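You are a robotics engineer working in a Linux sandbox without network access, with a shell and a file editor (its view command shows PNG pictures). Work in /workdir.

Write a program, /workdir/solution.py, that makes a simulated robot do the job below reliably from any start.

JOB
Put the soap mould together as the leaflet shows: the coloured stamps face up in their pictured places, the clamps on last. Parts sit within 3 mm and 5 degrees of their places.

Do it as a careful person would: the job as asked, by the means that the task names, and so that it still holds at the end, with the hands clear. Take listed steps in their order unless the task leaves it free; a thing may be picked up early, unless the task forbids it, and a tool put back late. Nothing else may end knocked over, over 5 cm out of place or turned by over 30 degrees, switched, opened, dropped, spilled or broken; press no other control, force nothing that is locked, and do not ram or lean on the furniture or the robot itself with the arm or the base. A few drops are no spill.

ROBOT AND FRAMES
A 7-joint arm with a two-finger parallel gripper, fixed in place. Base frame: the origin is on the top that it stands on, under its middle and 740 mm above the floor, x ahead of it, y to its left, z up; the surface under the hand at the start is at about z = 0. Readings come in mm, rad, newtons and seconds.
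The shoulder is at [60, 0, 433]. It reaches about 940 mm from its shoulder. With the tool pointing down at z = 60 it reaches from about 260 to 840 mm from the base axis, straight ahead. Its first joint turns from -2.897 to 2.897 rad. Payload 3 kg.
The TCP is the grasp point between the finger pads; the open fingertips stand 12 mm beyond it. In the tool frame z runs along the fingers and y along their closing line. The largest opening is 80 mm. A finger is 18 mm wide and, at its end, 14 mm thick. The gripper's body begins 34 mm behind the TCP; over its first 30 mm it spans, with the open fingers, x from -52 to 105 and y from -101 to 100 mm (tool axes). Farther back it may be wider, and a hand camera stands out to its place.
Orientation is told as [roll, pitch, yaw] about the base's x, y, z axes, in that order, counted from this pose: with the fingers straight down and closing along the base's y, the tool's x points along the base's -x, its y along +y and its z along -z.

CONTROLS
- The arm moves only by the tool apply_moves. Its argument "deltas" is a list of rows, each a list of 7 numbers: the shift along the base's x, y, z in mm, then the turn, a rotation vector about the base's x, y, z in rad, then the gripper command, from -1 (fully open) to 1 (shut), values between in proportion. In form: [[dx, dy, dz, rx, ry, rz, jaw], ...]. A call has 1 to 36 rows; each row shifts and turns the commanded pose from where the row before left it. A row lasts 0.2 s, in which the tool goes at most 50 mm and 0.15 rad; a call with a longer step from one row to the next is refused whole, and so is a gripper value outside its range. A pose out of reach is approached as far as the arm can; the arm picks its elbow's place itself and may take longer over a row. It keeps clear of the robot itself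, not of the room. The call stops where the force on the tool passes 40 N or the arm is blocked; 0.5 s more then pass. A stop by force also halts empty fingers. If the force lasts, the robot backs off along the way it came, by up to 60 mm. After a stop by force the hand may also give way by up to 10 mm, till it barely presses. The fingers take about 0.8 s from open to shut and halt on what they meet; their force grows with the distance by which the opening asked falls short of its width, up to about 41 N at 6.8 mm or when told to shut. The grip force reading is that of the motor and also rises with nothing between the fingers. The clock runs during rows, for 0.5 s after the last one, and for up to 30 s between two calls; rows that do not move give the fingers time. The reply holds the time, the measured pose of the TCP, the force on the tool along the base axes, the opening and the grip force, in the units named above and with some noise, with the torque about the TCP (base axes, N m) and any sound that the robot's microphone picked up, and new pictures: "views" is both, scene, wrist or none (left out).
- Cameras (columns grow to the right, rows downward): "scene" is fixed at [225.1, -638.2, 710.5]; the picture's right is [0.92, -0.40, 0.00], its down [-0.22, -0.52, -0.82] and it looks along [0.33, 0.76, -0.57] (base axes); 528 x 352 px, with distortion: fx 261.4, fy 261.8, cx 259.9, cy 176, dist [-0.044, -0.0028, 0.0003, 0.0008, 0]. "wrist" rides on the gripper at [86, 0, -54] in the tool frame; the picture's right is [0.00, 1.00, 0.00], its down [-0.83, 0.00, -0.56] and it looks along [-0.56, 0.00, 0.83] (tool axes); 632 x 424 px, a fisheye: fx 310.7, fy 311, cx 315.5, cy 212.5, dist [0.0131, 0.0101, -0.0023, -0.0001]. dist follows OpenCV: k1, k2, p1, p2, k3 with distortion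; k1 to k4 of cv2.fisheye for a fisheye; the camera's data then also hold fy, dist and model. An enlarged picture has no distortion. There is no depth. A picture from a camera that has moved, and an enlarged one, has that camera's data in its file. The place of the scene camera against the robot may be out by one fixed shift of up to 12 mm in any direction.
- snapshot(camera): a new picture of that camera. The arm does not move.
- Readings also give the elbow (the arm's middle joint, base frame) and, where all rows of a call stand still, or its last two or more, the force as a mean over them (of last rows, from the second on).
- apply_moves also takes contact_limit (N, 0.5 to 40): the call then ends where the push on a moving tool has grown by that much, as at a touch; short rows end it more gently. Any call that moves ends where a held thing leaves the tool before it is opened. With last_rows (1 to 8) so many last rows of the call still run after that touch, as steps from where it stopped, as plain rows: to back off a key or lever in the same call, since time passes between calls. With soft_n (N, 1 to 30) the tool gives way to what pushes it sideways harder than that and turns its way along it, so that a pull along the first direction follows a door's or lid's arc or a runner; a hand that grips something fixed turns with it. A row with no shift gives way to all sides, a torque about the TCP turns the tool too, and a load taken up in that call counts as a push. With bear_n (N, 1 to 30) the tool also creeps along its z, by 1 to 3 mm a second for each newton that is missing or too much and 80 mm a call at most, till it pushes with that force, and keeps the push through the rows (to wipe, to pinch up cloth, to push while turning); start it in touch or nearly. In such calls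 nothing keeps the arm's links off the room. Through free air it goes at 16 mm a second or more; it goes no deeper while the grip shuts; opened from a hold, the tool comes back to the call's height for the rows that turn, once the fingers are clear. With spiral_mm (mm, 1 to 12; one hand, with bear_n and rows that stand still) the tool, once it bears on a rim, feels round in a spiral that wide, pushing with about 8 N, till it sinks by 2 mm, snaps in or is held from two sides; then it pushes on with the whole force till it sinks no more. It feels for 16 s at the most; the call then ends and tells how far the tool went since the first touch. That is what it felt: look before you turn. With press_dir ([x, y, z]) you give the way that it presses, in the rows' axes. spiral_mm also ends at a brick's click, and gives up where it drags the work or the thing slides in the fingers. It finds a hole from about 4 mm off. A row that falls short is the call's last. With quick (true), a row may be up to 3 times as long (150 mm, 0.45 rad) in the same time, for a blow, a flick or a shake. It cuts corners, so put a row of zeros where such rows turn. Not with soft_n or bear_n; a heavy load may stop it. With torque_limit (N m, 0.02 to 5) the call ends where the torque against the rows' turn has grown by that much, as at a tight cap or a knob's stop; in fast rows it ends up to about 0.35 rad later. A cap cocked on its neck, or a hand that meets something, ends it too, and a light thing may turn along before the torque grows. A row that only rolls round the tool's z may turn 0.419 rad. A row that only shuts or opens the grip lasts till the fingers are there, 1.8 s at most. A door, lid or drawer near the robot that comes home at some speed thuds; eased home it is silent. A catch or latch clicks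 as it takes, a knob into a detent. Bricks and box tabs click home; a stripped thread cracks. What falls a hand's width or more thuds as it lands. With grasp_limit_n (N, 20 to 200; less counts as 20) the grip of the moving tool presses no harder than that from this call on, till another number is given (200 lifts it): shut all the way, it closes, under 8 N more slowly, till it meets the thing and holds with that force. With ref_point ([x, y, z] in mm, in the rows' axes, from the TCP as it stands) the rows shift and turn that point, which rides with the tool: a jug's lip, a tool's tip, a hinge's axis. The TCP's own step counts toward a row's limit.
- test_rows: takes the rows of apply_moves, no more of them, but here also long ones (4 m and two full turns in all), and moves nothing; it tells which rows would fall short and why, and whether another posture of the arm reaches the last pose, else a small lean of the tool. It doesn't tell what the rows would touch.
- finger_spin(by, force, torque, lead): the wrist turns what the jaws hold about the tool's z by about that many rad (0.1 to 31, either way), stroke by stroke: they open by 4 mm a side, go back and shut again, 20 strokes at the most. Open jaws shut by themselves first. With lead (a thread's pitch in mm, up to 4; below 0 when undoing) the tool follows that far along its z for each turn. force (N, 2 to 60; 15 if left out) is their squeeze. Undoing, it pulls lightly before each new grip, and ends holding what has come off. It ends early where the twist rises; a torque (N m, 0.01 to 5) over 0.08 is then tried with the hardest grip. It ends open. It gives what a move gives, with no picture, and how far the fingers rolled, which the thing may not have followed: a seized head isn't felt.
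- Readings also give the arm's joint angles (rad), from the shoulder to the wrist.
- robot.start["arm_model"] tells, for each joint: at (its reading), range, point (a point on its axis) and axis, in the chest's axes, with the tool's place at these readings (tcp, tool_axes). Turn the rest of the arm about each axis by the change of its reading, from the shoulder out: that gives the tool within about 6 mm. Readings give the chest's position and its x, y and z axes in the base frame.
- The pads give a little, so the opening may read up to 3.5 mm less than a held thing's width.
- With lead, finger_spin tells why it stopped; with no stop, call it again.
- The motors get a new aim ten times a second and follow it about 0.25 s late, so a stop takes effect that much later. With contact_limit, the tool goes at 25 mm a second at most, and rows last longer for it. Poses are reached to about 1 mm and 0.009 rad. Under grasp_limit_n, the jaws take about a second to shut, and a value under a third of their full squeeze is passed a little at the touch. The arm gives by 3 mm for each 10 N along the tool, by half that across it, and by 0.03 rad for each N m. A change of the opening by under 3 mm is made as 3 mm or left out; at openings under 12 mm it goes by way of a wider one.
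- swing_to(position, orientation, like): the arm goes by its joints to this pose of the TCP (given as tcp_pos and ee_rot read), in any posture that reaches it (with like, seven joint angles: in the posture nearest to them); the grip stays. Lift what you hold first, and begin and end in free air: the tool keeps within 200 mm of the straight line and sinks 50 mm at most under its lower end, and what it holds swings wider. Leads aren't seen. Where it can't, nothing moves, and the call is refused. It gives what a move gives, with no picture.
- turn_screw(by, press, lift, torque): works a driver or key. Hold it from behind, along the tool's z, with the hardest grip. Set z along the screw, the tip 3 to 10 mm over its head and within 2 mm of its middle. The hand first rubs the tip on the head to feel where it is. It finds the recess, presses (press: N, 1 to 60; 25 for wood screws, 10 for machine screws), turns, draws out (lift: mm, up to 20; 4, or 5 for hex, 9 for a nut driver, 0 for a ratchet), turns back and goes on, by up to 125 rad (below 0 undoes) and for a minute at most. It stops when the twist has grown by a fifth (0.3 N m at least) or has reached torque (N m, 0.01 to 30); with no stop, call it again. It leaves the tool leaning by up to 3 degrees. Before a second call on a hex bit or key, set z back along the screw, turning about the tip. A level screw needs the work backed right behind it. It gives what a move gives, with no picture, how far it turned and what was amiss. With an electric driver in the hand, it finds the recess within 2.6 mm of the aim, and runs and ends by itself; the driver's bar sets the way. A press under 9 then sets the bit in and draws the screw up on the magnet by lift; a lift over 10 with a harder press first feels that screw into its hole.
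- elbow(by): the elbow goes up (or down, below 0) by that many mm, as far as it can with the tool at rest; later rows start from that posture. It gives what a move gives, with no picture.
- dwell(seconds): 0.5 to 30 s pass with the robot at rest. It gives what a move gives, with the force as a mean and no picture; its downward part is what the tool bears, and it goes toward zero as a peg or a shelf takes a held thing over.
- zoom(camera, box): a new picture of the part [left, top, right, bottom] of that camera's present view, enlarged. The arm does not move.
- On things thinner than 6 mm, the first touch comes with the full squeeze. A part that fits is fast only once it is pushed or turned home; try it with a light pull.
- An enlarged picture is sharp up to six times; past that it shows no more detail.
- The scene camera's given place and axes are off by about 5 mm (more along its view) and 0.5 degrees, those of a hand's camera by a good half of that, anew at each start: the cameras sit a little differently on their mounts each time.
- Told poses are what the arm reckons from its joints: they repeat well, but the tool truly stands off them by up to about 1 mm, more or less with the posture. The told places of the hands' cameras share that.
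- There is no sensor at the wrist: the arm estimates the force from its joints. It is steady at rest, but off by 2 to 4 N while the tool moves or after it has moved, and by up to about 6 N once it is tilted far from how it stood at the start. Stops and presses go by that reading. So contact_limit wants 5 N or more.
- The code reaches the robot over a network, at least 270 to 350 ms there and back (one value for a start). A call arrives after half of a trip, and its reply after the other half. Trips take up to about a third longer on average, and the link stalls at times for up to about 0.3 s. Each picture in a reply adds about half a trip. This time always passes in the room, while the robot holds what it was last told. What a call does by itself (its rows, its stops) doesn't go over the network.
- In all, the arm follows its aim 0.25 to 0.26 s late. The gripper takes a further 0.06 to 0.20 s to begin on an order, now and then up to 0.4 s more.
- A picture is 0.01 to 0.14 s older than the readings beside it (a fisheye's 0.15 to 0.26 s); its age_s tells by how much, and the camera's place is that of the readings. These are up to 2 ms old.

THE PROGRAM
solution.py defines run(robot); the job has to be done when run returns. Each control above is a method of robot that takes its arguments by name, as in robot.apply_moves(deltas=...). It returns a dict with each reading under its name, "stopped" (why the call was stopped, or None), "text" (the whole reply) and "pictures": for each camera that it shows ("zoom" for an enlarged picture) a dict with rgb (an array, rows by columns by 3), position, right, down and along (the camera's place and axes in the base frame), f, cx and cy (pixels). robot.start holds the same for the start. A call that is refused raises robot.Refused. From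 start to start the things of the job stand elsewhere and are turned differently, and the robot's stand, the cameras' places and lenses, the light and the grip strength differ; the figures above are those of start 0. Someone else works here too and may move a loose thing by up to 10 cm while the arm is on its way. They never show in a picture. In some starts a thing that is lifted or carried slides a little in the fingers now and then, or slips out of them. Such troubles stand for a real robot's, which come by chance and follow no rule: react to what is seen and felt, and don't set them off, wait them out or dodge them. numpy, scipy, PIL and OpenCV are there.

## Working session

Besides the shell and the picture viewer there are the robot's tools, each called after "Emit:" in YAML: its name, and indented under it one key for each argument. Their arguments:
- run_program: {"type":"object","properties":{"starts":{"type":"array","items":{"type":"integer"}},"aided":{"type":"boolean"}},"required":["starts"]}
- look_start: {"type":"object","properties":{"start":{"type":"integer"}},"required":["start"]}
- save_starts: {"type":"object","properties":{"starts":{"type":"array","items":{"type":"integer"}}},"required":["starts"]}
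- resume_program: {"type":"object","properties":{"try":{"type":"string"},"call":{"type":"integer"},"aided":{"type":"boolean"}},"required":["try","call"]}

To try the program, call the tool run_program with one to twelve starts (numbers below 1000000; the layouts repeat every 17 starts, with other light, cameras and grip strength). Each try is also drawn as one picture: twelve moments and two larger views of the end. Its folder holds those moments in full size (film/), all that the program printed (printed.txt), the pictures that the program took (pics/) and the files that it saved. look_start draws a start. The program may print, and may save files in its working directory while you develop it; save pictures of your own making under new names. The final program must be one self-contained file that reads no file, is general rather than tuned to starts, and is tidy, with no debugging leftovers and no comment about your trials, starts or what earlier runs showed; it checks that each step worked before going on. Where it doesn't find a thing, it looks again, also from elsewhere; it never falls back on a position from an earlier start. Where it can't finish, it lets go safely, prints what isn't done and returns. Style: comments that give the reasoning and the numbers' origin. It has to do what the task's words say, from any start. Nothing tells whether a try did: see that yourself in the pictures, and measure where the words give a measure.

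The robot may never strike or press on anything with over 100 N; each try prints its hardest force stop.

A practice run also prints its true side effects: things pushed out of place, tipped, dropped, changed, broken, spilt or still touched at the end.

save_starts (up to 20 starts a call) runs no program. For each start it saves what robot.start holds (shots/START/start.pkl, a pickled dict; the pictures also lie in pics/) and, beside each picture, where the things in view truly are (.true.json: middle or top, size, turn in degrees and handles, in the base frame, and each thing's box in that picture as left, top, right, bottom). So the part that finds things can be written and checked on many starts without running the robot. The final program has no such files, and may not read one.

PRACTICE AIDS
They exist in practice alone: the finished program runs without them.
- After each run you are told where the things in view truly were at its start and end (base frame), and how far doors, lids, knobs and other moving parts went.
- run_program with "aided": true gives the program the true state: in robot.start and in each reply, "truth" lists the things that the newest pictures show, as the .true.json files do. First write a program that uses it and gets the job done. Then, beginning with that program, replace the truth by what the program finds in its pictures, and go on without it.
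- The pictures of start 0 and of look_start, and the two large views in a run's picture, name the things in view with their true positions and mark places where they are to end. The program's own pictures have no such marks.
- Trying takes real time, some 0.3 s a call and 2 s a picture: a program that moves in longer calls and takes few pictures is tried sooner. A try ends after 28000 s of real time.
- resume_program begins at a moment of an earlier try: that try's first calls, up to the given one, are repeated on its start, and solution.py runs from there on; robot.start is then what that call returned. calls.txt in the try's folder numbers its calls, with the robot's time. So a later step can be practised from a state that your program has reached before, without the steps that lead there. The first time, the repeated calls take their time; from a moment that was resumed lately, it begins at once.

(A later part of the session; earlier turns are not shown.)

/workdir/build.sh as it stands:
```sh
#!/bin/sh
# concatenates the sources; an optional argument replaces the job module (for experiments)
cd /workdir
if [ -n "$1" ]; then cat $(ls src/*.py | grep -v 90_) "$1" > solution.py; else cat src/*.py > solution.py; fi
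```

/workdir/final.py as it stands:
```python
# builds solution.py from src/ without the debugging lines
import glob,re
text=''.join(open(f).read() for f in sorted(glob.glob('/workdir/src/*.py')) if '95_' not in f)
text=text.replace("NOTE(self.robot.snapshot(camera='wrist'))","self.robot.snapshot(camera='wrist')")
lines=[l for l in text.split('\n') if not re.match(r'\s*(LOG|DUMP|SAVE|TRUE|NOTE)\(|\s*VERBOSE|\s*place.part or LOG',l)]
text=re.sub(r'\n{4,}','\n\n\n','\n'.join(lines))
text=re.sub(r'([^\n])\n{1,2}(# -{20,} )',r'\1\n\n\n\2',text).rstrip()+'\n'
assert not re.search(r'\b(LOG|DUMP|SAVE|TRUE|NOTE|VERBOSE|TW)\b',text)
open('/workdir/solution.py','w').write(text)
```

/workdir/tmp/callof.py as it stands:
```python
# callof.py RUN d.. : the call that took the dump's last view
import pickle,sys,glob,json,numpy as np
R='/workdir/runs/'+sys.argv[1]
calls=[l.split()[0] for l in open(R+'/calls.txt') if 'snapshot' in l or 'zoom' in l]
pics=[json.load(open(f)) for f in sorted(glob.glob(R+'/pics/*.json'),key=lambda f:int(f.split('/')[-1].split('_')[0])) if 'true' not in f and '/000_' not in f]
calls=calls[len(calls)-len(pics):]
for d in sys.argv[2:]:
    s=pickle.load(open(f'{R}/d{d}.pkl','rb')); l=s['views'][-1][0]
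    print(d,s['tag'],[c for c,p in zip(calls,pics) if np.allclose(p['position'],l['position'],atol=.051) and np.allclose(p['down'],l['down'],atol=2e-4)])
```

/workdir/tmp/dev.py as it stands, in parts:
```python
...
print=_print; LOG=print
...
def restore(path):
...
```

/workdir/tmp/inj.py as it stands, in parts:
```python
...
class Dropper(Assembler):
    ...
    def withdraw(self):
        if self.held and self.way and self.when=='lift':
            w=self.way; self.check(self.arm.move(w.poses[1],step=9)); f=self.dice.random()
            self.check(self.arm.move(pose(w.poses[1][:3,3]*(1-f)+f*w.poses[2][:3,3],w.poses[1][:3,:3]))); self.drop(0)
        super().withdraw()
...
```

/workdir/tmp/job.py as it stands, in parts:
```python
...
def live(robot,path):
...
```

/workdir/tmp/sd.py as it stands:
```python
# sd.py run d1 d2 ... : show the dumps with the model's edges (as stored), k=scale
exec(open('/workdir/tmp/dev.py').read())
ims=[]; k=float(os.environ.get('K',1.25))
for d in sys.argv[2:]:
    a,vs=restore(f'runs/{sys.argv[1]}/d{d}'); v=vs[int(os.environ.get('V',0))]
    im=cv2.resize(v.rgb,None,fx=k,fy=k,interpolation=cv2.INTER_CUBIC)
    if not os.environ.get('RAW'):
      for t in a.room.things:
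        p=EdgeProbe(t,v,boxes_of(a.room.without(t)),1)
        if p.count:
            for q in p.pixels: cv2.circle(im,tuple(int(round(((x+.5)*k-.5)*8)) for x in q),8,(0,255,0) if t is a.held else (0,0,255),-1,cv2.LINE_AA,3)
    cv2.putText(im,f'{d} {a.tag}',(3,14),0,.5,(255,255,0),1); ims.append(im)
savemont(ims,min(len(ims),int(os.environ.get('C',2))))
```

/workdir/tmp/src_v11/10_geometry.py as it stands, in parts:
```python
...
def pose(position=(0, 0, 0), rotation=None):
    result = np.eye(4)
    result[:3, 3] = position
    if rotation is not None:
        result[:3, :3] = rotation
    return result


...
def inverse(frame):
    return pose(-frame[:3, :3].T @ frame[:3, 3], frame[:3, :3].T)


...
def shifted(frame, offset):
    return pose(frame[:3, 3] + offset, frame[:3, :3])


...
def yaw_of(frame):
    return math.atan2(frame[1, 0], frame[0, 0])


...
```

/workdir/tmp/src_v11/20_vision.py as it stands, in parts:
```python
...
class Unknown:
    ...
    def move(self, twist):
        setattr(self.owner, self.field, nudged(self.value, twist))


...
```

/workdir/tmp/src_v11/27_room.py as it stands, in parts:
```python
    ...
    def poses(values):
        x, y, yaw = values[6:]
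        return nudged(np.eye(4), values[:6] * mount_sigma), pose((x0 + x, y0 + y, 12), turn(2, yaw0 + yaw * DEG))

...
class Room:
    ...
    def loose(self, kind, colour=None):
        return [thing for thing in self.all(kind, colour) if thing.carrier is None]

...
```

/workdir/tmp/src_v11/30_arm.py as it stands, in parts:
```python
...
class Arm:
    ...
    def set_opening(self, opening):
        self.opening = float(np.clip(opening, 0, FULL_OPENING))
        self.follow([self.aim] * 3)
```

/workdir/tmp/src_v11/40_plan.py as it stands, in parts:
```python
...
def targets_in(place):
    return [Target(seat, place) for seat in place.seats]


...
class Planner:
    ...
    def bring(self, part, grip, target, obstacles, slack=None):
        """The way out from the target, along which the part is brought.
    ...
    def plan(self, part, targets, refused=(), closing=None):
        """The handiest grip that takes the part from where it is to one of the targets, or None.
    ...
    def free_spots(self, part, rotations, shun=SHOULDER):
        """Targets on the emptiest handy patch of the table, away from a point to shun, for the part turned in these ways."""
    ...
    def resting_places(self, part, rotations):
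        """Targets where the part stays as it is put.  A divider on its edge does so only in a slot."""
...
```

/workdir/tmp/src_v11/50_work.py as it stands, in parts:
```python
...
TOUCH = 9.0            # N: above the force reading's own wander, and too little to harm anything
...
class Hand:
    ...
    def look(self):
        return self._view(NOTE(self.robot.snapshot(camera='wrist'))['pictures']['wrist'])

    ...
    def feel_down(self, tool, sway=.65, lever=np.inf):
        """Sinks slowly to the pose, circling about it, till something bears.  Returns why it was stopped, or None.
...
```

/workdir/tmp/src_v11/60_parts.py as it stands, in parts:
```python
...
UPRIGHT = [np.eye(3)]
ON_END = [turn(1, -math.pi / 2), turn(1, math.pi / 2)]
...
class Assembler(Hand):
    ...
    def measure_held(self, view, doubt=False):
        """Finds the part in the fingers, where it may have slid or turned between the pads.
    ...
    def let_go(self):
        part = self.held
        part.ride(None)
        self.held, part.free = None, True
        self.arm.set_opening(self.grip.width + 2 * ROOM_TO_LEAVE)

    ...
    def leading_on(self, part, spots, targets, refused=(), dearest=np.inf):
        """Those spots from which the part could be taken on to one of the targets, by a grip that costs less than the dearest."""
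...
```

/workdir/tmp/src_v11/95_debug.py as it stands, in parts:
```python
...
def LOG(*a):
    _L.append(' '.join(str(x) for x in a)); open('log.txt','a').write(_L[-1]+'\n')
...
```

Emit:
run_program:
  starts: [1022,1025,1026,1027,1029,1030,1033,1034,1036]
  aided: true

```text
start 1022: the program ran to its end; ended at 1401 s after 652 calls; force stops 0; side effects: none; picture: runs/055_start1022/film.png
truly, at the start (base frame, mm): pink soap stamp middle [544.0, -109.0, 6.0], turned 136.0 degrees; orange soap stamp middle [213.0, 45.0, 6.0], turned -164.0 degrees; yellow soap stamp middle [251.0, -49.0, 6.0], turned -2.0 degrees; green soap stamp middle [280.0, -192.0, 6.0], turned 48.0 degrees; purple soap stamp middle [259.0, -367.0, 6.0], turned -166.0 degrees; blue soap stamp middle [197.0, -147.0, 6.0], turned -147.0 degrees; dark mould clamp middle [648.0, 232.0, 20.0], turned -144.0 degrees; dark mould clamp middle [676.0, 193.0, 20.0], turned -144.0 degrees; long divider middle [705.0, 155.0, 29.0], turned -144.0 degrees; mould side middle [733.0, 116.0, 33.0], turned -144.0 degrees; mould side middle [762.0, 78.0, 33.0], turned 36.0 degrees; short divider middle [329.0, -237.0, 29.0], turned -135.0 degrees; short divider middle [359.0, -267.0, 29.0], turned -135.0 degrees; mould end middle [398.0, -154.0, 23.0], turned -41.0 degrees; mould end middle [472.0, -436.0, 23.0], turned -31.0 degrees; soap mould base middle [449.0, 46.0, 12.0], turned -135.0 degrees
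truly, at the end (base frame, mm): pink soap stamp middle [517.0, 57.0, 26.0], turned 45.0 degrees; orange soap stamp middle [477.0, 17.0, 26.0], turned -135.0 degrees; yellow soap stamp middle [438.0, -23.0, 26.0], turned -135.0 degrees; green soap stamp middle [463.0, 111.0, 26.0], turned -135.0 degrees; purple soap stamp middle [424.0, 71.0, 26.0], turned -135.0 degrees; blue soap stamp middle [384.0, 31.0, 26.0], turned -135.0 degrees; dark mould clamp middle [528.0, 121.0, 62.0], turned 135.0 degrees; dark mould clamp middle [374.0, -33.0, 62.0], turned -45.0 degrees; long divider middle [450.0, 44.0, 47.0], turned -135.0 degrees; mould side middle [394.0, 100.0, 43.0], turned -135.0 degrees; mould side middle [508.0, -12.0, 43.0], turned 45.0 degrees; short divider middle [470.0, 64.0, 47.0], turned -45.0 degrees; short divider middle [431.0, 24.0, 47.0], turned -45.0 degrees; mould end middle [388.0, -18.0, 47.0], turned -45.0 degrees; mould end middle [513.0, 106.0, 47.0], turned 135.0 degrees; soap mould base middle [448.0, 46.0, 12.0], turned -135.0 degrees
purple stamp: the purple stamp slipped out
side: the side slipped out
long divider: the long divider is not where it was
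long divider: the long divider slipped out
clamp: the clamp slipped out
OK

start 1025: the program ran to its end; ended at 1686 s after 770 calls; force stops 0; side effects: none; picture: runs/055_start1025/film.png
truly, at the start (base frame, mm): pink soap stamp middle [265.0, -424.0, 6.0], turned 17.0 degrees; orange soap stamp middle [238.0, -209.0, 6.0], turned 148.0 degrees; yellow soap stamp middle [173.0, -264.0, 6.0], turned -128.0 degrees; green soap stamp middle [19.0, -277.0, 6.0], turned -66.0 degrees; purple soap stamp middle [199.0, -74.0, 6.0], turned -129.0 degrees; blue soap stamp middle [158.0, -132.0, 6.0], turned -112.0 degrees; dark mould clamp middle [467.0, 374.0, 14.0], turned 94.0 degrees; dark mould clamp middle [527.0, -164.0, 14.0], turned -118.0 degrees; long divider middle [666.0, 191.0, 29.0], turned -108.0 degrees; mould side middle [712.0, 176.0, 33.0], turned -108.0 degrees; mould side middle [757.0, 162.0, 33.0], turned 72.0 degrees; short divider middle [294.0, -272.0, 29.0], turned -135.0 degrees; short divider middle [323.0, -302.0, 29.0], turned -135.0 degrees; mould end middle [353.0, -332.0, 29.0], turned -135.0 degrees; mould end middle [465.0, -466.0, 23.0], turned -155.0 degrees; soap mould base middle [413.0, 11.0, 12.0], turned -135.0 degrees
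truly, at the end (base frame, mm): pink soap stamp middle [482.0, 21.0, 26.0], turned 45.0 degrees; orange soap stamp middle [442.0, -18.0, 26.0], turned -135.0 degrees; yellow soap stamp middle [403.0, -58.0, 26.0], turned -135.0 degrees; green soap stamp middle [428.0, 75.0, 26.0], turned -135.0 degrees; purple soap stamp middle [389.0, 36.0, 26.0], turned -135.0 degrees; blue soap stamp middle [349.0, -4.0, 26.0], turned -135.0 degrees; dark mould clamp middle [493.0, 86.0, 62.0], turned 135.0 degrees; dark mould clamp middle [338.0, -68.0, 62.0], turned 135.0 degrees; long divider middle [415.0, 9.0, 47.0], turned 45.0 degrees; mould side middle [359.0, 65.0, 43.0], turned -135.0 degrees; mould side middle [472.0, -48.0, 43.0], turned 45.0 degrees; short divider middle [435.0, 29.0, 47.0], turned -45.0 degrees; short divider middle [395.0, -11.0, 47.0], turned -45.0 degrees; mould end middle [353.0, -53.0, 47.0], turned -45.0 degrees; mould end middle [478.0, 71.0, 47.0], turned 135.0 degrees; soap mould base middle [413.0, 11.0, 12.0], turned -135.0 degrees
purple stamp: the purple stamp slipped out
blue stamp: the blue stamp is not under the hand
end: the end slipped out
long divider: the long divider slipped out
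short divider: the short divider slipped out
clamp: the clamp slipped out
OK

start 1026: the program ran to its end; ended at 1539 s after 697 calls; force stops 0; side effects: none; picture: runs/055_start1026/film.png
truly, at the start (base frame, mm): pink soap stamp middle [586.0, 86.0, 6.0], turned -14.0 degrees; orange soap stamp middle [204.0, 147.0, 6.0], turned -80.0 degrees; yellow soap stamp middle [240.0, 28.0, 6.0], turned 83.0 degrees; green soap stamp middle [263.0, -116.0, 6.0], turned 132.0 degrees; purple soap stamp middle [255.0, 89.0, 6.0], turned -86.0 degrees; blue soap stamp middle [386.0, 205.0, 6.0], turned -23.0 degrees; dark mould clamp middle [73.0, 585.0, 14.0], turned -31.0 degrees; dark mould clamp middle [445.0, 610.0, 14.0], turned 101.0 degrees; long divider middle [266.0, 656.0, 29.0], turned -74.0 degrees; mould side middle [312.0, 669.0, 33.0], turned -74.0 degrees; mould side middle [358.0, 682.0, 33.0], turned 106.0 degrees; short divider middle [352.0, 61.0, 29.0], turned -92.0 degrees; short divider middle [394.0, 59.0, 29.0], turned -92.0 degrees; mould end middle [450.0, 272.0, 23.0], turned 94.0 degrees; mould end middle [478.0, 56.0, 29.0], turned -92.0 degrees; soap mould base middle [235.0, 350.0, 12.0], turned -90.0 degrees
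truly, at the end (base frame, mm): pink soap stamp middle [276.0, 406.0, 26.0], turned -90.0 degrees; orange soap stamp middle [276.0, 350.0, 26.0], turned -90.0 degrees; yellow soap stamp middle [276.0, 294.0, 26.0], turned -90.0 degrees; green soap stamp middle [200.0, 406.0, 26.0], turned -90.0 degrees; purple soap stamp middle [200.0, 350.0, 26.0], turned -90.0 degrees; blue soap stamp middle [200.0, 294.0, 26.0], turned 90.0 degrees; dark mould clamp middle [238.0, 459.0, 62.0], turned 0.0 degrees; dark mould clamp middle [237.0, 241.0, 62.0], turned -180.0 degrees; long divider middle [237.0, 350.0, 47.0], turned -90.0 degrees; mould side middle [158.0, 350.0, 43.0], turned -90.0 degrees; mould side middle [318.0, 350.0, 43.0], turned 90.0 degrees; short divider middle [238.0, 378.0, 47.0], turned 0.0 degrees; short divider middle [238.0, 322.0, 47.0], turned 0.0 degrees; mould end middle [238.0, 262.0, 47.0], turned 0.0 degrees; mould end middle [238.0, 438.0, 47.0], turned 180.0 degrees; soap mould base middle [234.0, 350.0, 12.0], turned -90.0 degrees
pink stamp: the pink stamp is not under the hand
pink stamp: the pink stamp is not where it was
side: the side slipped out
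end: the end slipped out
short divider: the short divider slipped out
clamp: the clamp slipped out
OK

start 1027: the program ran to its end; ended at 1287 s after 594 calls; force stops 0; side effects: none; picture: runs/055_start1027/film.png
truly, at the start (base frame, mm): pink soap stamp middle [479.0, -84.0, 6.0], turned -18.0 degrees; orange soap stamp middle [212.0, -21.0, 6.0], turned -129.0 degrees; yellow soap stamp middle [68.0, -163.0, 6.0], turned -56.0 degrees; green soap stamp middle [230.0, -346.0, 6.0], turned -6.0 degrees; purple soap stamp middle [558.0, -51.0, 6.0], turned 59.0 degrees; blue soap stamp middle [181.0, -71.0, 6.0], turned -134.0 degrees; dark mould clamp middle [440.0, 329.0, 14.0], turned 57.0 degrees; dark mould clamp middle [654.0, 281.0, 20.0], turned -150.0 degrees; long divider middle [678.0, 239.0, 29.0], turned -150.0 degrees; mould side middle [702.0, 198.0, 33.0], turned -150.0 degrees; mould side middle [725.0, 156.0, 33.0], turned 30.0 degrees; short divider middle [307.0, -169.0, 29.0], turned -132.0 degrees; short divider middle [338.0, -197.0, 29.0], turned -132.0 degrees; mould end middle [369.0, -226.0, 29.0], turned -132.0 degrees; mould end middle [481.0, -351.0, 23.0], turned -14.0 degrees; slotted rest middle [678.0, 239.0, 10.0], turned -150.0 degrees
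truly, at the end (base frame, mm): pink soap stamp middle [481.0, 92.0, 26.0], turned -135.0 degrees; orange soap stamp middle [442.0, 52.0, 26.0], turned 45.0 degrees; yellow soap stamp middle [402.0, 13.0, 26.0], turned -135.0 degrees; green soap stamp middle [428.0, 146.0, 26.0], turned -135.0 degrees; purple soap stamp middle [389.0, 106.0, 26.0], turned -135.0 degrees; blue soap stamp middle [349.0, 67.0, 26.0], turned -135.0 degrees; dark mould clamp middle [492.0, 156.0, 62.0], turned 135.0 degrees; dark mould clamp middle [338.0, 2.0, 62.0], turned -45.0 degrees; long divider middle [415.0, 80.0, 47.0], turned -135.0 degrees; mould side middle [358.0, 136.0, 43.0], turned -135.0 degrees; mould side middle [472.0, 23.0, 43.0], turned 45.0 degrees; short divider middle [435.0, 99.0, 47.0], turned 135.0 degrees; short divider middle [395.0, 60.0, 47.0], turned 135.0 degrees; mould end middle [353.0, 17.0, 47.0], turned -45.0 degrees; mould end middle [477.0, 142.0, 47.0], turned 135.0 degrees; soap mould base middle [413.0, 82.0, 12.0], turned -135.0 degrees
long divider: the long divider slipped out
short divider: the short divider slipped out
OK

start 1029: the program ran to its end; ended at 2549 s after 1142 calls; force stops 0; side effects: mould side1 on the floor; picture: runs/055_start1029/film.png
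truly, at the start (base frame, mm): pink soap stamp middle [238.0, -127.0, 6.0], turned -153.0 degrees; orange soap stamp middle [263.0, 12.0, 6.0], turned -167.0 degrees; yellow soap stamp middle [527.0, -283.0, 6.0], turned -101.0 degrees; green soap stamp middle [188.0, -187.0, 6.0], turned -82.0 degrees; purple soap stamp middle [350.0, -39.0, 6.0], turned -132.0 degrees; blue soap stamp middle [492.0, -161.0, 6.0], turned 37.0 degrees; dark mould clamp middle [588.0, 461.0, 14.0], turned -137.0 degrees; dark mould clamp middle [689.0, 270.0, 20.0], turned -110.0 degrees; long divider middle [734.0, 254.0, 29.0], turned -110.0 degrees; mould side middle [779.0, 237.0, 33.0], turned -110.0 degrees; mould side middle [824.0, 221.0, 33.0], turned 70.0 degrees; short divider middle [329.0, -166.0, 29.0], turned -135.0 degrees; short divider middle [359.0, -196.0, 29.0], turned -135.0 degrees; mould end middle [584.0, 2.0, 23.0], turned 68.0 degrees; mould end middle [418.0, -255.0, 29.0], turned -135.0 degrees; slotted rest middle [373.0, -211.0, 10.0], turned -135.0 degrees
truly, at the end (base frame, mm): pink soap stamp middle [518.0, 127.0, 26.0], turned -135.0 degrees; orange soap stamp middle [477.0, 88.0, 26.0], turned 45.0 degrees; yellow soap stamp middle [438.0, 48.0, 26.0], turned -135.0 degrees; green soap stamp middle [464.0, 181.0, 26.0], turned -135.0 degrees; purple soap stamp middle [424.0, 142.0, 26.0], turned -135.0 degrees; blue soap stamp middle [385.0, 102.0, 26.0], turned -135.0 degrees; dark mould clamp middle [588.0, 461.0, 14.0], turned -137.0 degrees; dark mould clamp middle [689.0, 270.0, 20.0], turned -110.0 degrees; long divider middle [734.0, 254.0, 29.0], turned -110.0 degrees; mould side middle [508.0, 58.0, 43.0], turned 45.0 degrees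; short divider middle [329.0, -166.0, 29.0], turned -135.0 degrees; short divider middle [359.0, -196.0, 29.0], turned -135.0 degrees; mould end middle [584.0, 2.0, 23.0], turned 68.0 degrees; mould end middle [221.0, -437.0, 23.0], turned -70.0 degrees; slotted rest middle [374.0, -211.0, 10.0], turned -135.0 degrees
side: the side is not where it was
side: the side slipped out
side: the side is not where it was
side: the side is not where it was
side: no side is to be seen
side: no side is to be seen
side: no side is to be seen
side: no side is to be seen
side: no side is to be seen
side: no side is to be seen
side: no side is to be seen
side: no side is to be seen
side: no side is to be seen
side: no side is to be seen
side: no side is to be seen
side: no side is to be seen
Not done: side, end, end, long divider, short divider, short divider, clamp, clamp

start 1030: the program ran to its end; ended at 4027 s after 1739 calls; force stops 0; side effects: none; picture: runs/055_start1030/film.png
truly, at the start (base frame, mm): pink soap stamp middle [320.0, -188.0, 6.0], turned -108.0 degrees; orange soap stamp middle [198.0, -108.0, 6.0], turned -82.0 degrees; yellow soap stamp middle [500.0, -347.0, 6.0], turned 164.0 degrees; green soap stamp middle [110.0, -261.0, 6.0], turned -54.0 degrees; purple soap stamp middle [440.0, 223.0, 6.0], turned 76.0 degrees; blue soap stamp middle [213.0, -222.0, 6.0], turned -86.0 degrees; dark mould clamp middle [123.0, 445.0, 14.0], turned -87.0 degrees; dark mould clamp middle [509.0, 267.0, 14.0], turned 95.0 degrees; long divider middle [353.0, 441.0, 29.0], turned -84.0 degrees; mould side middle [401.0, 446.0, 33.0], turned -84.0 degrees; mould side middle [448.0, 452.0, 33.0], turned 96.0 degrees; short divider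 middle [406.0, -182.0, 29.0], turned -90.0 degrees; short divider middle [448.0, -182.0, 29.0], turned -90.0 degrees; mould end middle [314.0, -399.0, 23.0], turned 143.0 degrees; mould end middle [472.0, 18.0, 23.0], turned -62.0 degrees; slotted rest middle [353.0, 441.0, 10.0], turned -84.0 degrees
truly, at the end (base frame, mm): orange soap stamp middle [326.0, 98.0, 26.0], turned -90.0 degrees; yellow soap stamp middle [326.0, 43.0, 26.0], turned -90.0 degrees; purple soap stamp middle [250.0, 99.0, 26.0], turned -90.0 degrees; blue soap stamp middle [250.0, 43.0, 26.0], turned -90.0 degrees; dark mould clamp middle [123.0, 445.0, 14.0], turned -87.0 degrees; dark mould clamp middle [509.0, 267.0, 14.0], turned 95.0 degrees; long divider middle [288.0, 98.0, 47.0], turned 89.0 degrees; mould side middle [205.0, 99.0, 43.0], turned -90.0 degrees; mould side middle [372.0, 98.0, 43.0], turned 90.0 degrees; short divider middle [289.0, 126.0, 47.0], turned 180.0 degrees; short divider middle [352.0, 441.0, 29.0], turned -84.0 degrees; mould end middle [289.0, 187.0, 47.0], turned 180.0 degrees; mould end middle [287.0, 10.0, 47.0], turned 180.0 degrees; slotted rest middle [353.0, 441.0, 10.0], turned -84.0 degrees; soap mould base middle [285.0, 99.0, 12.0], turned -90.0 degrees; leaflet middle [653.0, 131.0, 133.0], turned -90.0 degrees
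end: the end slipped out
end: the end is not where it was
long divider: the long divider slipped out
short divider: the short divider slipped out
short divider: the short divider is not where it was
short divider: the short divider does not go in
short divider: the short divider does not go in
short divider: the short divider does not go in
short divider: the short divider does not go in
short divider: the short divider does not go in
short divider: the short divider does not go in
short divider: the short divider does not go in
short divider: the short divider does not go in
short divider: the short divider does not go in
short divider: the short divider does not go in
short divider: the short divider does not go in
short divider: the short divider does not go in
short divider: the short divider does not go in
Not done: short divider, clamp, clamp

start 1033: the program ran to its end; ended at 2606 s after 979 calls; force stops 0; side effects: none; picture: runs/055_start1033/film.png
truly, at the start (base frame, mm): pink soap stamp middle [261.0, -51.0, 6.0], turned 9.0 degrees; orange soap stamp middle [358.0, -139.0, 6.0], turned -129.0 degrees; yellow soap stamp middle [495.0, -343.0, 6.0], turned 38.0 degrees; green soap stamp middle [97.0, -300.0, 6.0], turned 79.0 degrees; purple soap stamp middle [388.0, -334.0, 6.0], turned -55.0 degrees; blue soap stamp middle [113.0, -197.0, 6.0], turned 14.0 degrees; dark mould clamp middle [696.0, 100.0, 14.0], turned -65.0 degrees; dark mould clamp middle [750.0, -337.0, 14.0], turned -170.0 degrees; long divider middle [903.0, -147.0, 29.0], turned 165.0 degrees; mould side middle [890.0, -193.0, 33.0], turned 165.0 degrees; mould side middle [878.0, -240.0, 33.0], turned -15.0 degrees; short divider middle [252.0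, -243.0, 29.0], turned 178.0 degrees; short divider middle [250.0, -285.0, 29.0], turned 178.0 degrees; mould end middle [249.0, -327.0, 29.0], turned 178.0 degrees; mould end middle [208.0, -494.0, 23.0], turned -137.0 degrees; soap mould base middle [550.0, -134.0, 12.0], turned 180.0 degrees
truly, at the end (base frame, mm): orange soap stamp middle [550.0, -176.0, 26.0], turned 180.0 degrees; yellow soap stamp middle [494.0, -176.0, 26.0], turned -180.0 degrees; green soap stamp middle [606.0, -100.0, 26.0], turned 180.0 degrees; purple soap stamp middle [550.0, -100.0, 26.0], turned 180.0 degrees; blue soap stamp middle [494.0, -100.0, 26.0], turned 0.0 degrees; dark mould clamp middle [658.0, -137.0, 62.0], turned -90.0 degrees; dark mould clamp middle [509.0, 120.0, 6.0], turned 15.0 degrees; long divider middle [550.0, -138.0, 47.0], turned -180.0 degrees; mould side middle [549.0, -58.0, 43.0], turned -180.0 degrees; mould side middle [550.0, -218.0, 43.0], turned 0.0 degrees; short divider middle [521.0, -138.0, 47.0], turned 90.0 degrees; short divider middle [578.0, -138.0, 47.0], turned -90.0 degrees; mould end middle [462.0, -138.0, 47.0], turned -90.0 degrees; mould end middle [638.0, -137.0, 47.0], turned 90.0 degrees; soap mould base middle [550.0, -134.0, 12.0], turned 180.0 degrees
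orange stamp: the orange stamp slipped out
side: the side slipped out
end: the end slipped out
long divider: the long divider slipped out
clamp: the clamp slipped out
Not done: clamp

start 1034: the program ran to its end; ended at 1703 s after 747 calls; force stops 0; side effects: none; picture: runs/055_start1034/film.png
truly, at the start (base frame, mm): pink soap stamp middle [332.0, -37.0, 6.0], turned -177.0 degrees; orange soap stamp middle [264.0, 11.0, 6.0], turned -103.0 degrees; yellow soap stamp middle [396.0, -196.0, 6.0], turned -150.0 degrees; green soap stamp middle [289.0, -171.0, 6.0], turned -104.0 degrees; purple soap stamp middle [461.0, 111.0, 6.0], turned 79.0 degrees; blue soap stamp middle [450.0, 289.0, 6.0], turned -87.0 degrees; dark mould clamp middle [87.0, 396.0, 14.0], turned 63.0 degrees; dark mould clamp middle [290.0, 572.0, 20.0], turned -101.0 degrees; long divider middle [374.0, 502.0, 29.0], turned -101.0 degrees; mould side middle [421.0, 493.0, 33.0], turned -101.0 degrees; mould side middle [468.0, 483.0, 33.0], turned 79.0 degrees; short divider middle [410.0, -60.0, 29.0], turned -94.0 degrees; short divider middle [452.0, -63.0, 29.0], turned -94.0 degrees; mould end middle [494.0, -66.0, 29.0], turned -94.0 degrees; mould end middle [614.0, -174.0, 23.0], turned -169.0 degrees; slotted rest middle [473.0, -65.0, 10.0], turned -94.0 degrees
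truly, at the end (base frame, mm): pink soap stamp middle [326.0, 256.0, 26.0], turned -90.0 degrees; orange soap stamp middle [326.0, 200.0, 26.0], turned 90.0 degrees; yellow soap stamp middle [326.0, 144.0, 26.0], turned -90.0 degrees; green soap stamp middle [250.0, 256.0, 26.0], turned -90.0 degrees; purple soap stamp middle [250.0, 200.0, 26.0], turned -90.0 degrees; blue soap stamp middle [250.0, 144.0, 26.0], turned -90.0 degrees; dark mould clamp middle [287.0, 91.0, 62.0], turned -180.0 degrees; dark mould clamp middle [288.0, 309.0, 62.0], turned 180.0 degrees; long divider middle [287.0, 200.0, 47.0], turned -90.0 degrees; mould side middle [208.0, 200.0, 43.0], turned -90.0 degrees; mould side middle [368.0, 200.0, 43.0], turned 90.0 degrees; short divider middle [287.0, 172.0, 47.0], turned 0.0 degrees; short divider middle [287.0, 228.0, 47.0], turned 0.0 degrees; mould end middle [287.0, 112.0, 47.0], turned 0.0 degrees; mould end middle [287.0, 288.0, 47.0], turned 180.0 degrees; soap mould base middle [284.0, 200.0, 12.0], turned -90.0 degrees
side: the side slipped out
end: the end slipped out
long divider: the long divider slipped out
long divider: the long divider is not where it was
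short divider: the short divider slipped out
clamp: the clamp slipped out
OK

start 1036: the program ran to its end; ended at 1745 s after 773 calls; force stops 0; side effects: none; picture: runs/055_start1036/film.png
truly, at the start (base frame, mm): pink soap stamp middle [256.0, -15.0, 6.0], turned -97.0 degrees; orange soap stamp middle [165.0, 66.0, 6.0], turned -80.0 degrees; yellow soap stamp middle [455.0, 178.0, 6.0], turned 114.0 degrees; green soap stamp middle [260.0, -182.0, 6.0], turned -95.0 degrees; purple soap stamp middle [474.0, 305.0, 6.0], turned -161.0 degrees; blue soap stamp middle [326.0, 42.0, 6.0], turned -96.0 degrees; dark mould clamp middle [268.0, 614.0, 20.0], turned -81.0 degrees; dark mould clamp middle [315.0, 622.0, 20.0], turned -81.0 degrees; long divider middle [362.0, 629.0, 29.0], turned -81.0 degrees; mould side middle [410.0, 637.0, 33.0], turned -81.0 degrees; mould side middle [457.0, 645.0, 33.0], turned 99.0 degrees; short divider middle [400.0, 15.0, 29.0], turned -90.0 degrees; short divider middle [442.0, 15.0, 29.0], turned -90.0 degrees; mould end middle [484.0, 15.0, 29.0], turned -90.0 degrees; mould end middle [645.0, 13.0, 23.0], turned 50.0 degrees; slotted rest middle [463.0, 15.0, 10.0], turned -90.0 degrees
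truly, at the end (base frame, mm): pink soap stamp middle [326.0, 356.0, 26.0], turned -90.0 degrees; orange soap stamp middle [326.0, 300.0, 26.0], turned -90.0 degrees; yellow soap stamp middle [326.0, 244.0, 26.0], turned -90.0 degrees; green soap stamp middle [250.0, 356.0, 26.0], turned -90.0 degrees; purple soap stamp middle [250.0, 300.0, 26.0], turned -90.0 degrees; blue soap stamp middle [250.0, 244.0, 26.0], turned -90.0 degrees; dark mould clamp middle [289.0, 191.0, 62.0], turned 0.0 degrees; dark mould clamp middle [288.0, 409.0, 62.0], turned -180.0 degrees; long divider middle [288.0, 300.0, 47.0], turned -90.0 degrees; mould side middle [208.0, 300.0, 43.0], turned -90.0 degrees; mould side middle [368.0, 300.0, 43.0], turned 90.0 degrees; short divider middle [288.0, 328.0, 47.0], turned 0.0 degrees; short divider middle [288.0, 272.0, 47.0], turned 0.0 degrees; mould end middle [288.0, 388.0, 47.0], turned -180.0 degrees; mould end middle [288.0, 212.0, 47.0], turned 0.0 degrees; soap mould base middle [284.0, 300.0, 12.0], turned -90.0 degrees
yellow stamp: the yellow stamp slipped out
green stamp: the green stamp slipped out
green stamp: the green stamp slipped out
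green stamp: the green stamp slipped out
end: the end slipped out
long divider: the long divider slipped out
short divider: the short divider slipped out
clamp: the clamp slipped out
OK
```

```bash
cd /workdir && python3 final.py; F='true-est\|near \|width\|  held\|sight\|locate\|try (\|refused'; echo 1029; grep -v "$F" runs/055_start1029/log.txt | sed -n '/^side t=/,$p' | head -32 | cut -c1-130; echo 1033; grep -v "$F" runs/055_start1033/log.txt | sed -n '/INJECT clamp/,$p' | head -34 | cut -c1-130
```

```text
1029
side t=610
[d50]!! side: the side is not where it was
[d51]  gone side [796.8 233.   26.8]
  gone long divider [733.  254.5  26. ]
  inspect 0.61 [824.4 219.8  33.4] up [0. 0. 1.] [-0.2  1.5 -0.2  3.2 -0.1  0.1]
  plan 4.1 aside [-37.1   0.   21.4] lean 20 bite 20
[d54][d55]  inspect 0.74 [300.7 345.   26.9] up [ 0. -0.  1.] [ 0.7 -0.6 -0.1 -0.9 -0.1  0.2]
  plan 1.0 seat [ 0.  0. 19.] lean 1 bite 20
  INJECT side [301.2 344.5  91.4]
!! side: the side slipped out
[d57][d58]  inspect 0.54 [779.9 236.8  33.4] up [0. 0. 1.] [-0.1  0.4 -0.6 -0.2 -0.1  0. ]
  plan 4.3 seat [ 2.1  0.  21.4] lean 20 bite 20
side t=845
[d74]  inspect 0.62 [317.8 368.8   6.6] up [-0.  1.  0.] [-0.4  0.9  0.5  0.   0.1 -0.4]
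  plan 12.9 aside [-3.  10.9  0. ] lean 30 bite 10
[d77]!! side: the side is not where it was
[d78]  inspect 0.69 [230.7 245.1   6. ] up [0. 1. 0.] [ 0.5 -0.7 -0.5 -0.1 -0.2  0.1]
  plan 12.9 aside [ 3.  10.9  0. ] lean 30 bite 10
  SOUND None 976.8
[d81]!! side: the side is not where it was
[d82][d83][d84][d85][d86][d87][d88][d89][d90][d91][d92][d93][d94][d95][d96]!! side: no side is to be seen
[d97][d98][d99][d100][d101][d102][d103][d104][d105][d106][d107][d108][d109][d110]!! side: no side is to be seen
[d111][d112][d113][d114][d115][d116][d117][d118][d119][d120][d121][d122][d123][d124]!! side: no side is to be seen
[d125][d126][d127][d128][d129][d130][d131][d132][d133][d134][d135][d136][d137][d138]!! side: no side is to be seen
[d139][d140][d141][d142][d143][d144][d145][d146][d147][d148][d149][d150][d151][d152]!! side: no side is to be seen
[d153][d154][d155][d156][d157][d158][d159][d160][d161][d162][d163][d164][d165][d166]!! side: no side is to be seen
[d167][d168][d169][d170][d171][d172][d173][d174][d175][d176][d177][d178][d179][d180]!! side: no side is to be seen
[d181][d182][d183][d184][d185][d186][d187][d188][d189][d190][d191][d192][d193][d194]!! side: no side is to be seen
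[d195][d196][d197][d198][d199][d200][d201][d202][d203][d204][d205][d206][d207][d208]!! side: no side is to be seen
[d209][d210][d211][d212][d213][d214][d215][d216][d217][d218][d219][d220][d221][d222]!! side: no side is to be seen
[d223][d224][d225][d226][d227][d228][d229][d230][d231][d232][d233][d234][d235][d236]!! side: no side is to be seen
[d237][d238][d239][d240][d241][d242][d243][d244][d245][d246][d247][d248][d249][d250]!! side: no side is to be seen
1033
  INJECT clamp [ 749.  -336.7  110.8]
  SOUND None 1518.9
!! clamp: the clamp slipped out
[d132][d133]  inspect 0.70 [ 748.2 -333.8    6.5] up [-0. -1.  0.] [   0.2    0.5   -0.1   -0.     0.  -179.7]
  shove clamp [ 751.2 -366.7   15.4] [ 747.8 -328.9   15.4] [ 0.  -0.3 -1. ]
  pushed [-2.8 37.7  0.7] [-0.1, -1.7, -0.3] None
[d134]  inspect 0.71 [ 746.1 -307.3    6.8] up [-0. -1.  0.] [-0.2 -0.2 -3.2  0.  -0.2  0.2]
  plan 5.4 aside [-1.  -9.4  0. ] lean 10 bite 10
[d137]  inspect 0.61 [508.7 120.1   7.4] up [ 0.  1. -0.] [   0.1   -1.4   -0.5    0.4   -3.5 -179.1]
  plan 3.0 aside [21.   9.4  0. ] lean 9 bite 10
[d140]  inspect 0.67 [510.5 120.8   7.1] up [-0.  1.  0.] [ 1.6  1.1 -0.2 -2.5 -0.  -0.7]
  plan 3.1 aside [-21.    9.4   0. ] lean 10 bite 10
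[d143]  inspect 0.65 [509.8 120.1   7.6] up [-0.   1.   0.1] [-0.2  1.6  0.2 -3.2  0.3 -0.6]
  plan 3.1 aside [-21.    9.4   0. ] lean 10 bite 10
[d146]  inspect 0.63 [508.8 119.4   6.5] up [-0.  1. -0.] [-0.5  0.5  0.5  0.   0.3 -0.2]
  plan 3.1 aside [-21.    9.4   0. ] lean 10 bite 10
[d149]  inspect 0.67 [509.4 120.    6.9] up [-0.  1.  0.] [-0.2  0.9  0.2 -2.6 -0.1 -0.4]
  plan 3.1 aside [-21.    9.4   0. ] lean 10 bite 10
[d152]  inspect 0.64 [509.2 119.5   7.5] up [-0.   1.   0.1] [-0.2  1.5  0.3 -3.2  0.1 -0.8]
  plan 3.1 aside [-21.    9.4   0. ] lean 10 bite 10
[d155]  inspect 0.65 [509.2 120.1   7.3] up [-0.   1.   0.1] [ 0.   1.3  0.3 -3.1  0.4 -0.9]
  plan 3.1 aside [-21.    9.4   0. ] lean 10 bite 10
[d158]  inspect 0.68 [509.  120.6   6.8] up [-0.  1.  0.] [-0.3  0.8 -0.3 -2.7  0.3 -0.4]
  plan 3.1 aside [-21.    9.4   0. ] lean 10 bite 10
[d161]  inspect 0.67 [508.6 119.7   7.2] up [-0.  1.  0.] [-0.8  1.2  0.3 -2.6  0.2 -0.6]
  plan 3.1 aside [-21.    9.4   0. ] lean 10 bite 10
[d164]  inspect 0.64 [508.6 120.4   7.5] up [-0.   1.   0.1] [-0.7  1.5 -0.2 -3.8  0.6 -0.7]
  plan 3.1 aside [-21.    9.4   0. ] lean 10 bite 10
[d167]  inspect 0.66 [508.7 119.5   7.6] up [-0.   1.   0.1] [-0.4  1.6  0.6 -3.1  0.1 -0.7]
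  plan 3.1 aside [-21.    9.4   0. ] lean 10 bite 10
[d170]  inspect 0.65 [509.6 120.3   7.3] up [-0.   1.   0.1] [ 0.3  1.3  0.3 -3.   0.1 -0.5]
  plan 3.1 aside [-21.    9.4   0. ] lean 10 bite 10
[d173]  inspect 0.66 [508.9 120.    7.7] up [-0.  1.  0.] [-0.5  1.7 -0.1 -2.   0.6 -0.9]
  plan 3.0 aside [-21.    9.4   0. ] lean 9 bite 10
```

```bash
cd /workdir && grep -n -A22 "^side t=845" runs/055_start1029/log.txt | cut -c1-170; RAW=1 K=.8 C=3 python3 tmp/sd.py 055_start1029 76 77 78 80 81 82; cat > tmp/t14.py <<'E'
exec(open('/workdir/tmp/dev.py').read())
a,vs=restore('runs/055_start1033/d141')
for t in a.room.things:
    if not t.carrier: print(t.name,t.pose[:3,3],round(np.degrees(yaw_of(t.pose))),t.pose[2,:3])
print(a.room.outline)
part=a.room.loose('clamp')[0]; place=[p for p in a.places if not p.part][0]; P=a.planner
up=a.leading_on(part,P.free_spots(part,UPRIGHT),targets_in(place)); print([(s.pose[:3,3],round(s.cost,1)) for s in up])
frame=part.pose
for s in P.resting_places(part,ON_END):
    p1=P.plan(part,[s]); part.pose=s.pose; p2=P.plan(part,up); part.pose=frame
    print(s.pose[:3,3],s.pose[:3,2],p1 and round(p1.cost,1),p2 and round(p2.cost,1))
E
python3 tmp/t14.py
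```

```text
203:side t=845
204-[d74]  inspect 0.62 [317.8 368.8   6.6] up [-0.  1.  0.] [-0.4  0.9  0.5  0.   0.1 -0.4]
205-    true-est [ 0.7 -0.6 -0.3] tilt 90 est 90.0
206-  plan 12.9 aside [-3.  10.9  0. ] lean 30 bite 10
207-[d75]  near 0.70 [-0.3 -0.8 -0.2 -0.1  0.   0. ]
208-  width 53.8
209-[d76]  held 0.79 [-0.  -0.4  0.7 -0.6  0.1  0.1]
210-    true-est [ 0.7  0.3 -0.7] tilt 90 est 90.0
211-[d77]!! side: the side is not where it was
212-[d78]  inspect 0.69 [230.7 245.1   6. ] up [0. 1. 0.] [ 0.5 -0.7 -0.5 -0.1 -0.2  0.1]
213-    true-est [ 0.1 -0.   0.3] tilt 90 est 89.8
214-  plan 12.9 aside [ 3.  10.9  0. ] lean 30 bite 10
215-[d79]  near 0.76 [-0.  -0.2  0.  -0.   0.1 -0.1]
216-  width 53.8
217-  refused 7 [ 0.9  0.3  0.1  2.4 -0.   0.9  0. ] [ 0.4  0.   0.1  2.4  0.9  1.4 -2.5] [272.3 305.2 175.4] [309.8 337.8 347.1]
218-[d80]  held 0.76 [ 0.6 -0.4  0.1  0.  -0.   0.1]
219-    true-est [ 0.2 -0.1  0.2] tilt 90 est 89.8
220-  SOUND None 976.8
221-[d81]!! side: the side is not where it was
222-[d82][d83][d84][d85][d86][d87][d88][d89][d90][d91][d92][d93][d94][d95][d96]!! side: no side is to be seen
223-[d97][d98][d99][d100][d101][d102][d103][d104][d105][d106][d107][d108][d109][d110]!! side: no side is to be seen
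224-[d111][d112][d113][d114][d115][d116][d117][d118][d119][d120][d121][d122][d123][d124]!! side: no side is to be seen
225-[d125][d126][d127][d128][d129][d130][d131][d132][d133][d134][d135][d136][d137][d138]!! side: no side is to be seen
base [ 549.23 -133.21   11.64] 180 [0. 0. 1.]
leaflet [ 553.39 -475.81  130.3 ] -178 [ 0.   -0.52  0.85]
short rest [ 250.   -305.15   10.25] 178 [-0.  0.  1.]
long rest [ 902.35 -147.79   10.46] 164 [-0.  0.  1.]
clamp [510.54 120.79   7.1 ] 15 [-0.01  1.    0.04]
[[-146. -620.]
 [1156. -620.]
 [1156.  262.]
 [-146.  262.]]
[(array([509.16, 120.35,  14.  ]), np.float64(2.5)), (array([509.16, 120.35,  14.  ]), np.float64(2.5)), (array([509.16, 120.35,  14.  ]), np.float64(2.5)), (array([509.16, 120.35,  14.  ]), np.float64(2.5))]
[  23.39 -418.4   104.  ] [0.09 1.   0.  ] 6.4 None
[  23.39 -418.4   104.  ] [-1.    0.09  0.  ] None 7.7
[  23.39 -418.4   104.  ] [-0.09 -1.    0.  ] 6.4 None
[  23.39 -418.4   104.  ] [ 1.   -0.09  0.  ] None 7.7
[  23.39 -418.4   104.  ] [-0.09 -1.    0.  ] 7.9 None
[  23.39 -418.4   104.  ] [ 1.   -0.09  0.  ] None 7.7
[  23.39 -418.4   104.  ] [0.09 1.   0.  ] 7.9 None
[  23.39 -418.4   104.  ] [-1.    0.09  0.  ] None 7.7
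```

View /workdir/tmp/a.png

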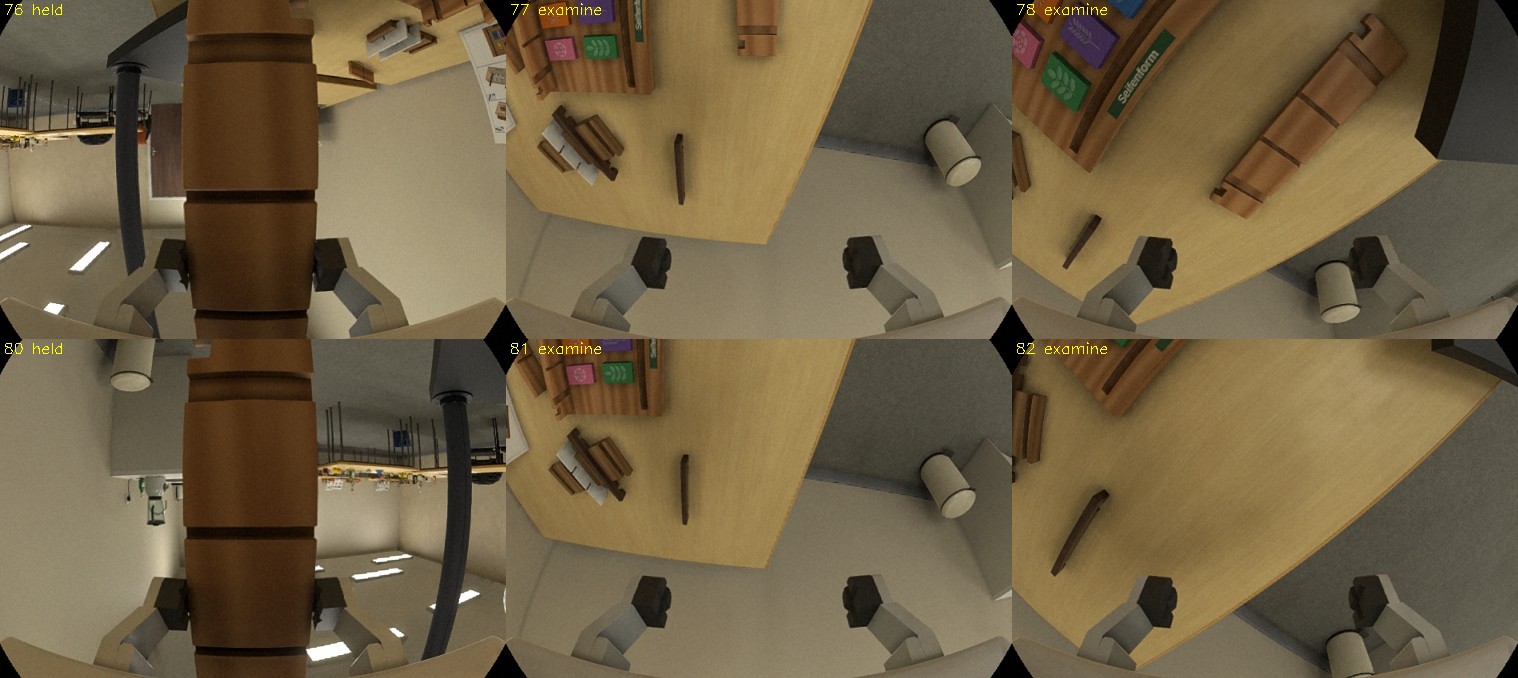

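```bash
cd /workdir && python3 tmp/callof.py 055_start1029 76; (cat tmp/live.py; cat <<'E'
def run(robot):
    a=live(robot,'055_start1029/d76'); arm=a.arm; part=a.held; ims=[]
    def note(tag):
        r=robot.snapshot(camera='scene'); t=min([t for t in r['truth'] if 'side' in t['name']],key=lambda t:np.linalg.norm(np.array(t['centre'])-arm.pose[:3,3]),default=None)
        LOG(tag,arm.pose[:3,3],arm.reply['ft_force'],arm.width,arm.reply['stopped'] and 'stop',t and {k:t.get(k) for k in ('centre','yaw','tilt')})
    a.measure_held(a.look()); note('start')
    target=min(a.planner.resting_places(part,ON_END),key=lambda t:np.linalg.norm(t.pose[:3,:3]-part.pose[:3,:3]))
    LOG(target.pose[:3,3],part.pose[:3,3],arm.pose[:3,:3])
    a.bring(target); note('brought')
    tool=target.pose@inverse(part.local); LOG('tool',tool[:3,3])
    arm.move(shifted(tool,[0,0,3]),step=2.5,contact_limit=TOUCH); note('3 above')
    a.feel_down(shifted(tool,[0,0,-10])); note('felt')
    a.let_go(); note('open')
    robot.dwell(seconds=1); note('dwell')
    arm.move(shifted(arm.aim,[0,0,a.way.poses[1][2,3]-arm.aim[2,3]]),step=9); note('rise')
    a.withdraw(); note('out')
    arm.set_opening(80); note('wide')
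E
) > tmp/job.py; ./build.sh tmp/job.py
```

```text
76 held ['400']
```

Emit:
resume_program:
  try: "055_start1029"
  call: 400
  aided: true

```text
start 1029: the program ran to its end; ended at 916 s after 20 calls; force stops 0; side effects: none; picture: runs/056_start1029/film.png
truly, at the start (base frame, mm): pink soap stamp middle [238.0, -127.0, 6.0], turned -153.0 degrees; orange soap stamp middle [263.0, 12.0, 6.0], turned -167.0 degrees; yellow soap stamp middle [527.0, -283.0, 6.0], turned -101.0 degrees; green soap stamp middle [188.0, -187.0, 6.0], turned -82.0 degrees; purple soap stamp middle [350.0, -39.0, 6.0], turned -132.0 degrees; blue soap stamp middle [492.0, -161.0, 6.0], turned 37.0 degrees; dark mould clamp middle [588.0, 461.0, 14.0], turned -137.0 degrees; dark mould clamp middle [689.0, 270.0, 20.0], turned -110.0 degrees; long divider middle [734.0, 254.0, 29.0], turned -110.0 degrees; mould side middle [779.0, 237.0, 33.0], turned -110.0 degrees; mould side middle [824.0, 221.0, 33.0], turned 70.0 degrees; short divider middle [329.0, -166.0, 29.0], turned -135.0 degrees; short divider middle [359.0, -196.0, 29.0], turned -135.0 degrees; mould end middle [584.0, 2.0, 23.0], turned 68.0 degrees; mould end middle [418.0, -255.0, 29.0], turned -135.0 degrees; slotted rest middle [373.0, -211.0, 10.0], turned -135.0 degrees
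truly, at the end (base frame, mm): pink soap stamp middle [518.0, 127.0, 26.0], turned -135.0 degrees; orange soap stamp middle [477.0, 88.0, 26.0], turned 45.0 degrees; yellow soap stamp middle [438.0, 48.0, 26.0], turned -135.0 degrees; green soap stamp middle [464.0, 181.0, 26.0], turned -135.0 degrees; purple soap stamp middle [424.0, 142.0, 26.0], turned -135.0 degrees; blue soap stamp middle [385.0, 102.0, 26.0], turned -135.0 degrees; mould side middle [508.0, 58.0, 43.0], turned 45.0 degrees; mould side middle [256.0, 232.0, 6.0], turned 73.0 degrees; short divider middle [329.0, -166.0, 29.0], turned -135.0 degrees; short divider middle [359.0, -196.0, 29.0], turned -135.0 degrees; mould end middle [584.0, 2.0, 23.0], turned 68.0 degrees; mould end middle [221.0, -437.0, 23.0], turned -70.0 degrees; soap mould base middle [449.0, 117.0, 12.0], turned -135.0 degrees
```

```bash
cd /workdir && cat runs/056_start1029/log.txt | cut -c1-190
```

```text
[d1]  held 0.80 [-0.  -0.7  0.5 -0.6  0.1  0.1]
    true-est [ 0.6  0.6 -0.5] tilt 90 est 90.0
start [307.3 353.5 346.8] [-1.8, -1.2, 0.8] 53.8 None {'centre': [301.0, 345.0, 344.0], 'yaw': -24.0, 'tilt': 90}
[300.9 344.  127. ] [301.1 344.2 344.6] [[ 0.3  0.8 -0.5]
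 [ 0.4 -0.6 -0.7]
 [-0.9 -0.  -0.5]]
[d2]  held 0.80 [-0.1 -0.  -0.  -0.1  0.1 -0. ]
    true-est [ 0.7  0.6 -0.5] tilt 90 est 90.0
brought [307.4 353.8 169.2] [-0.5, -1.9, 1.8] 53.8 None {'centre': [301.0, 346.0, 167.0], 'yaw': -21.0, 'tilt': 90}
tool [307.2 353.3 129.1]
3 above [307.7 354.1 131.2] [-1.9, -2.3, 1.8] 53.8 None {'centre': [301.0, 346.0, 129.0], 'yaw': -19.0, 'tilt': 90}
felt [308.1 354.2 129.7] [-1.8, -2.8, 6.1] 53.8 stop {'centre': [302.0, 346.0, 127.0], 'yaw': -125.0, 'tilt': 90}
open [308.1 354.1 129.7] [-1.9, -2.2, 2.2] 58.9 None {'centre': [256.0, 233.0, 22.0], 'yaw': 70.0, 'tilt': 108}
dwell [308.1 354.1 129.7] [-1.9, -2.2, 2.2] 58.9 None {'centre': [256.0, 232.0, 6.0], 'yaw': 73.0, 'tilt': 90}
rise [308.5 354.2 166.4] [-1.7, -1.5, 2.0] 58.9 None {'centre': [256.0, 232.0, 6.0], 'yaw': 73.0, 'tilt': 90}
out [308.1 352.8 344.6] [-1.2, -2.5, 2.3] 58.9 None {'centre': [256.0, 232.0, 6.0], 'yaw': 73.0, 'tilt': 90}
wide [308.2 352.9 344.3] [-1.2, -2.4, 2.5] 79.7 None {'centre': [256.0, 232.0, 6.0], 'yaw': 73.0, 'tilt': 90}
```

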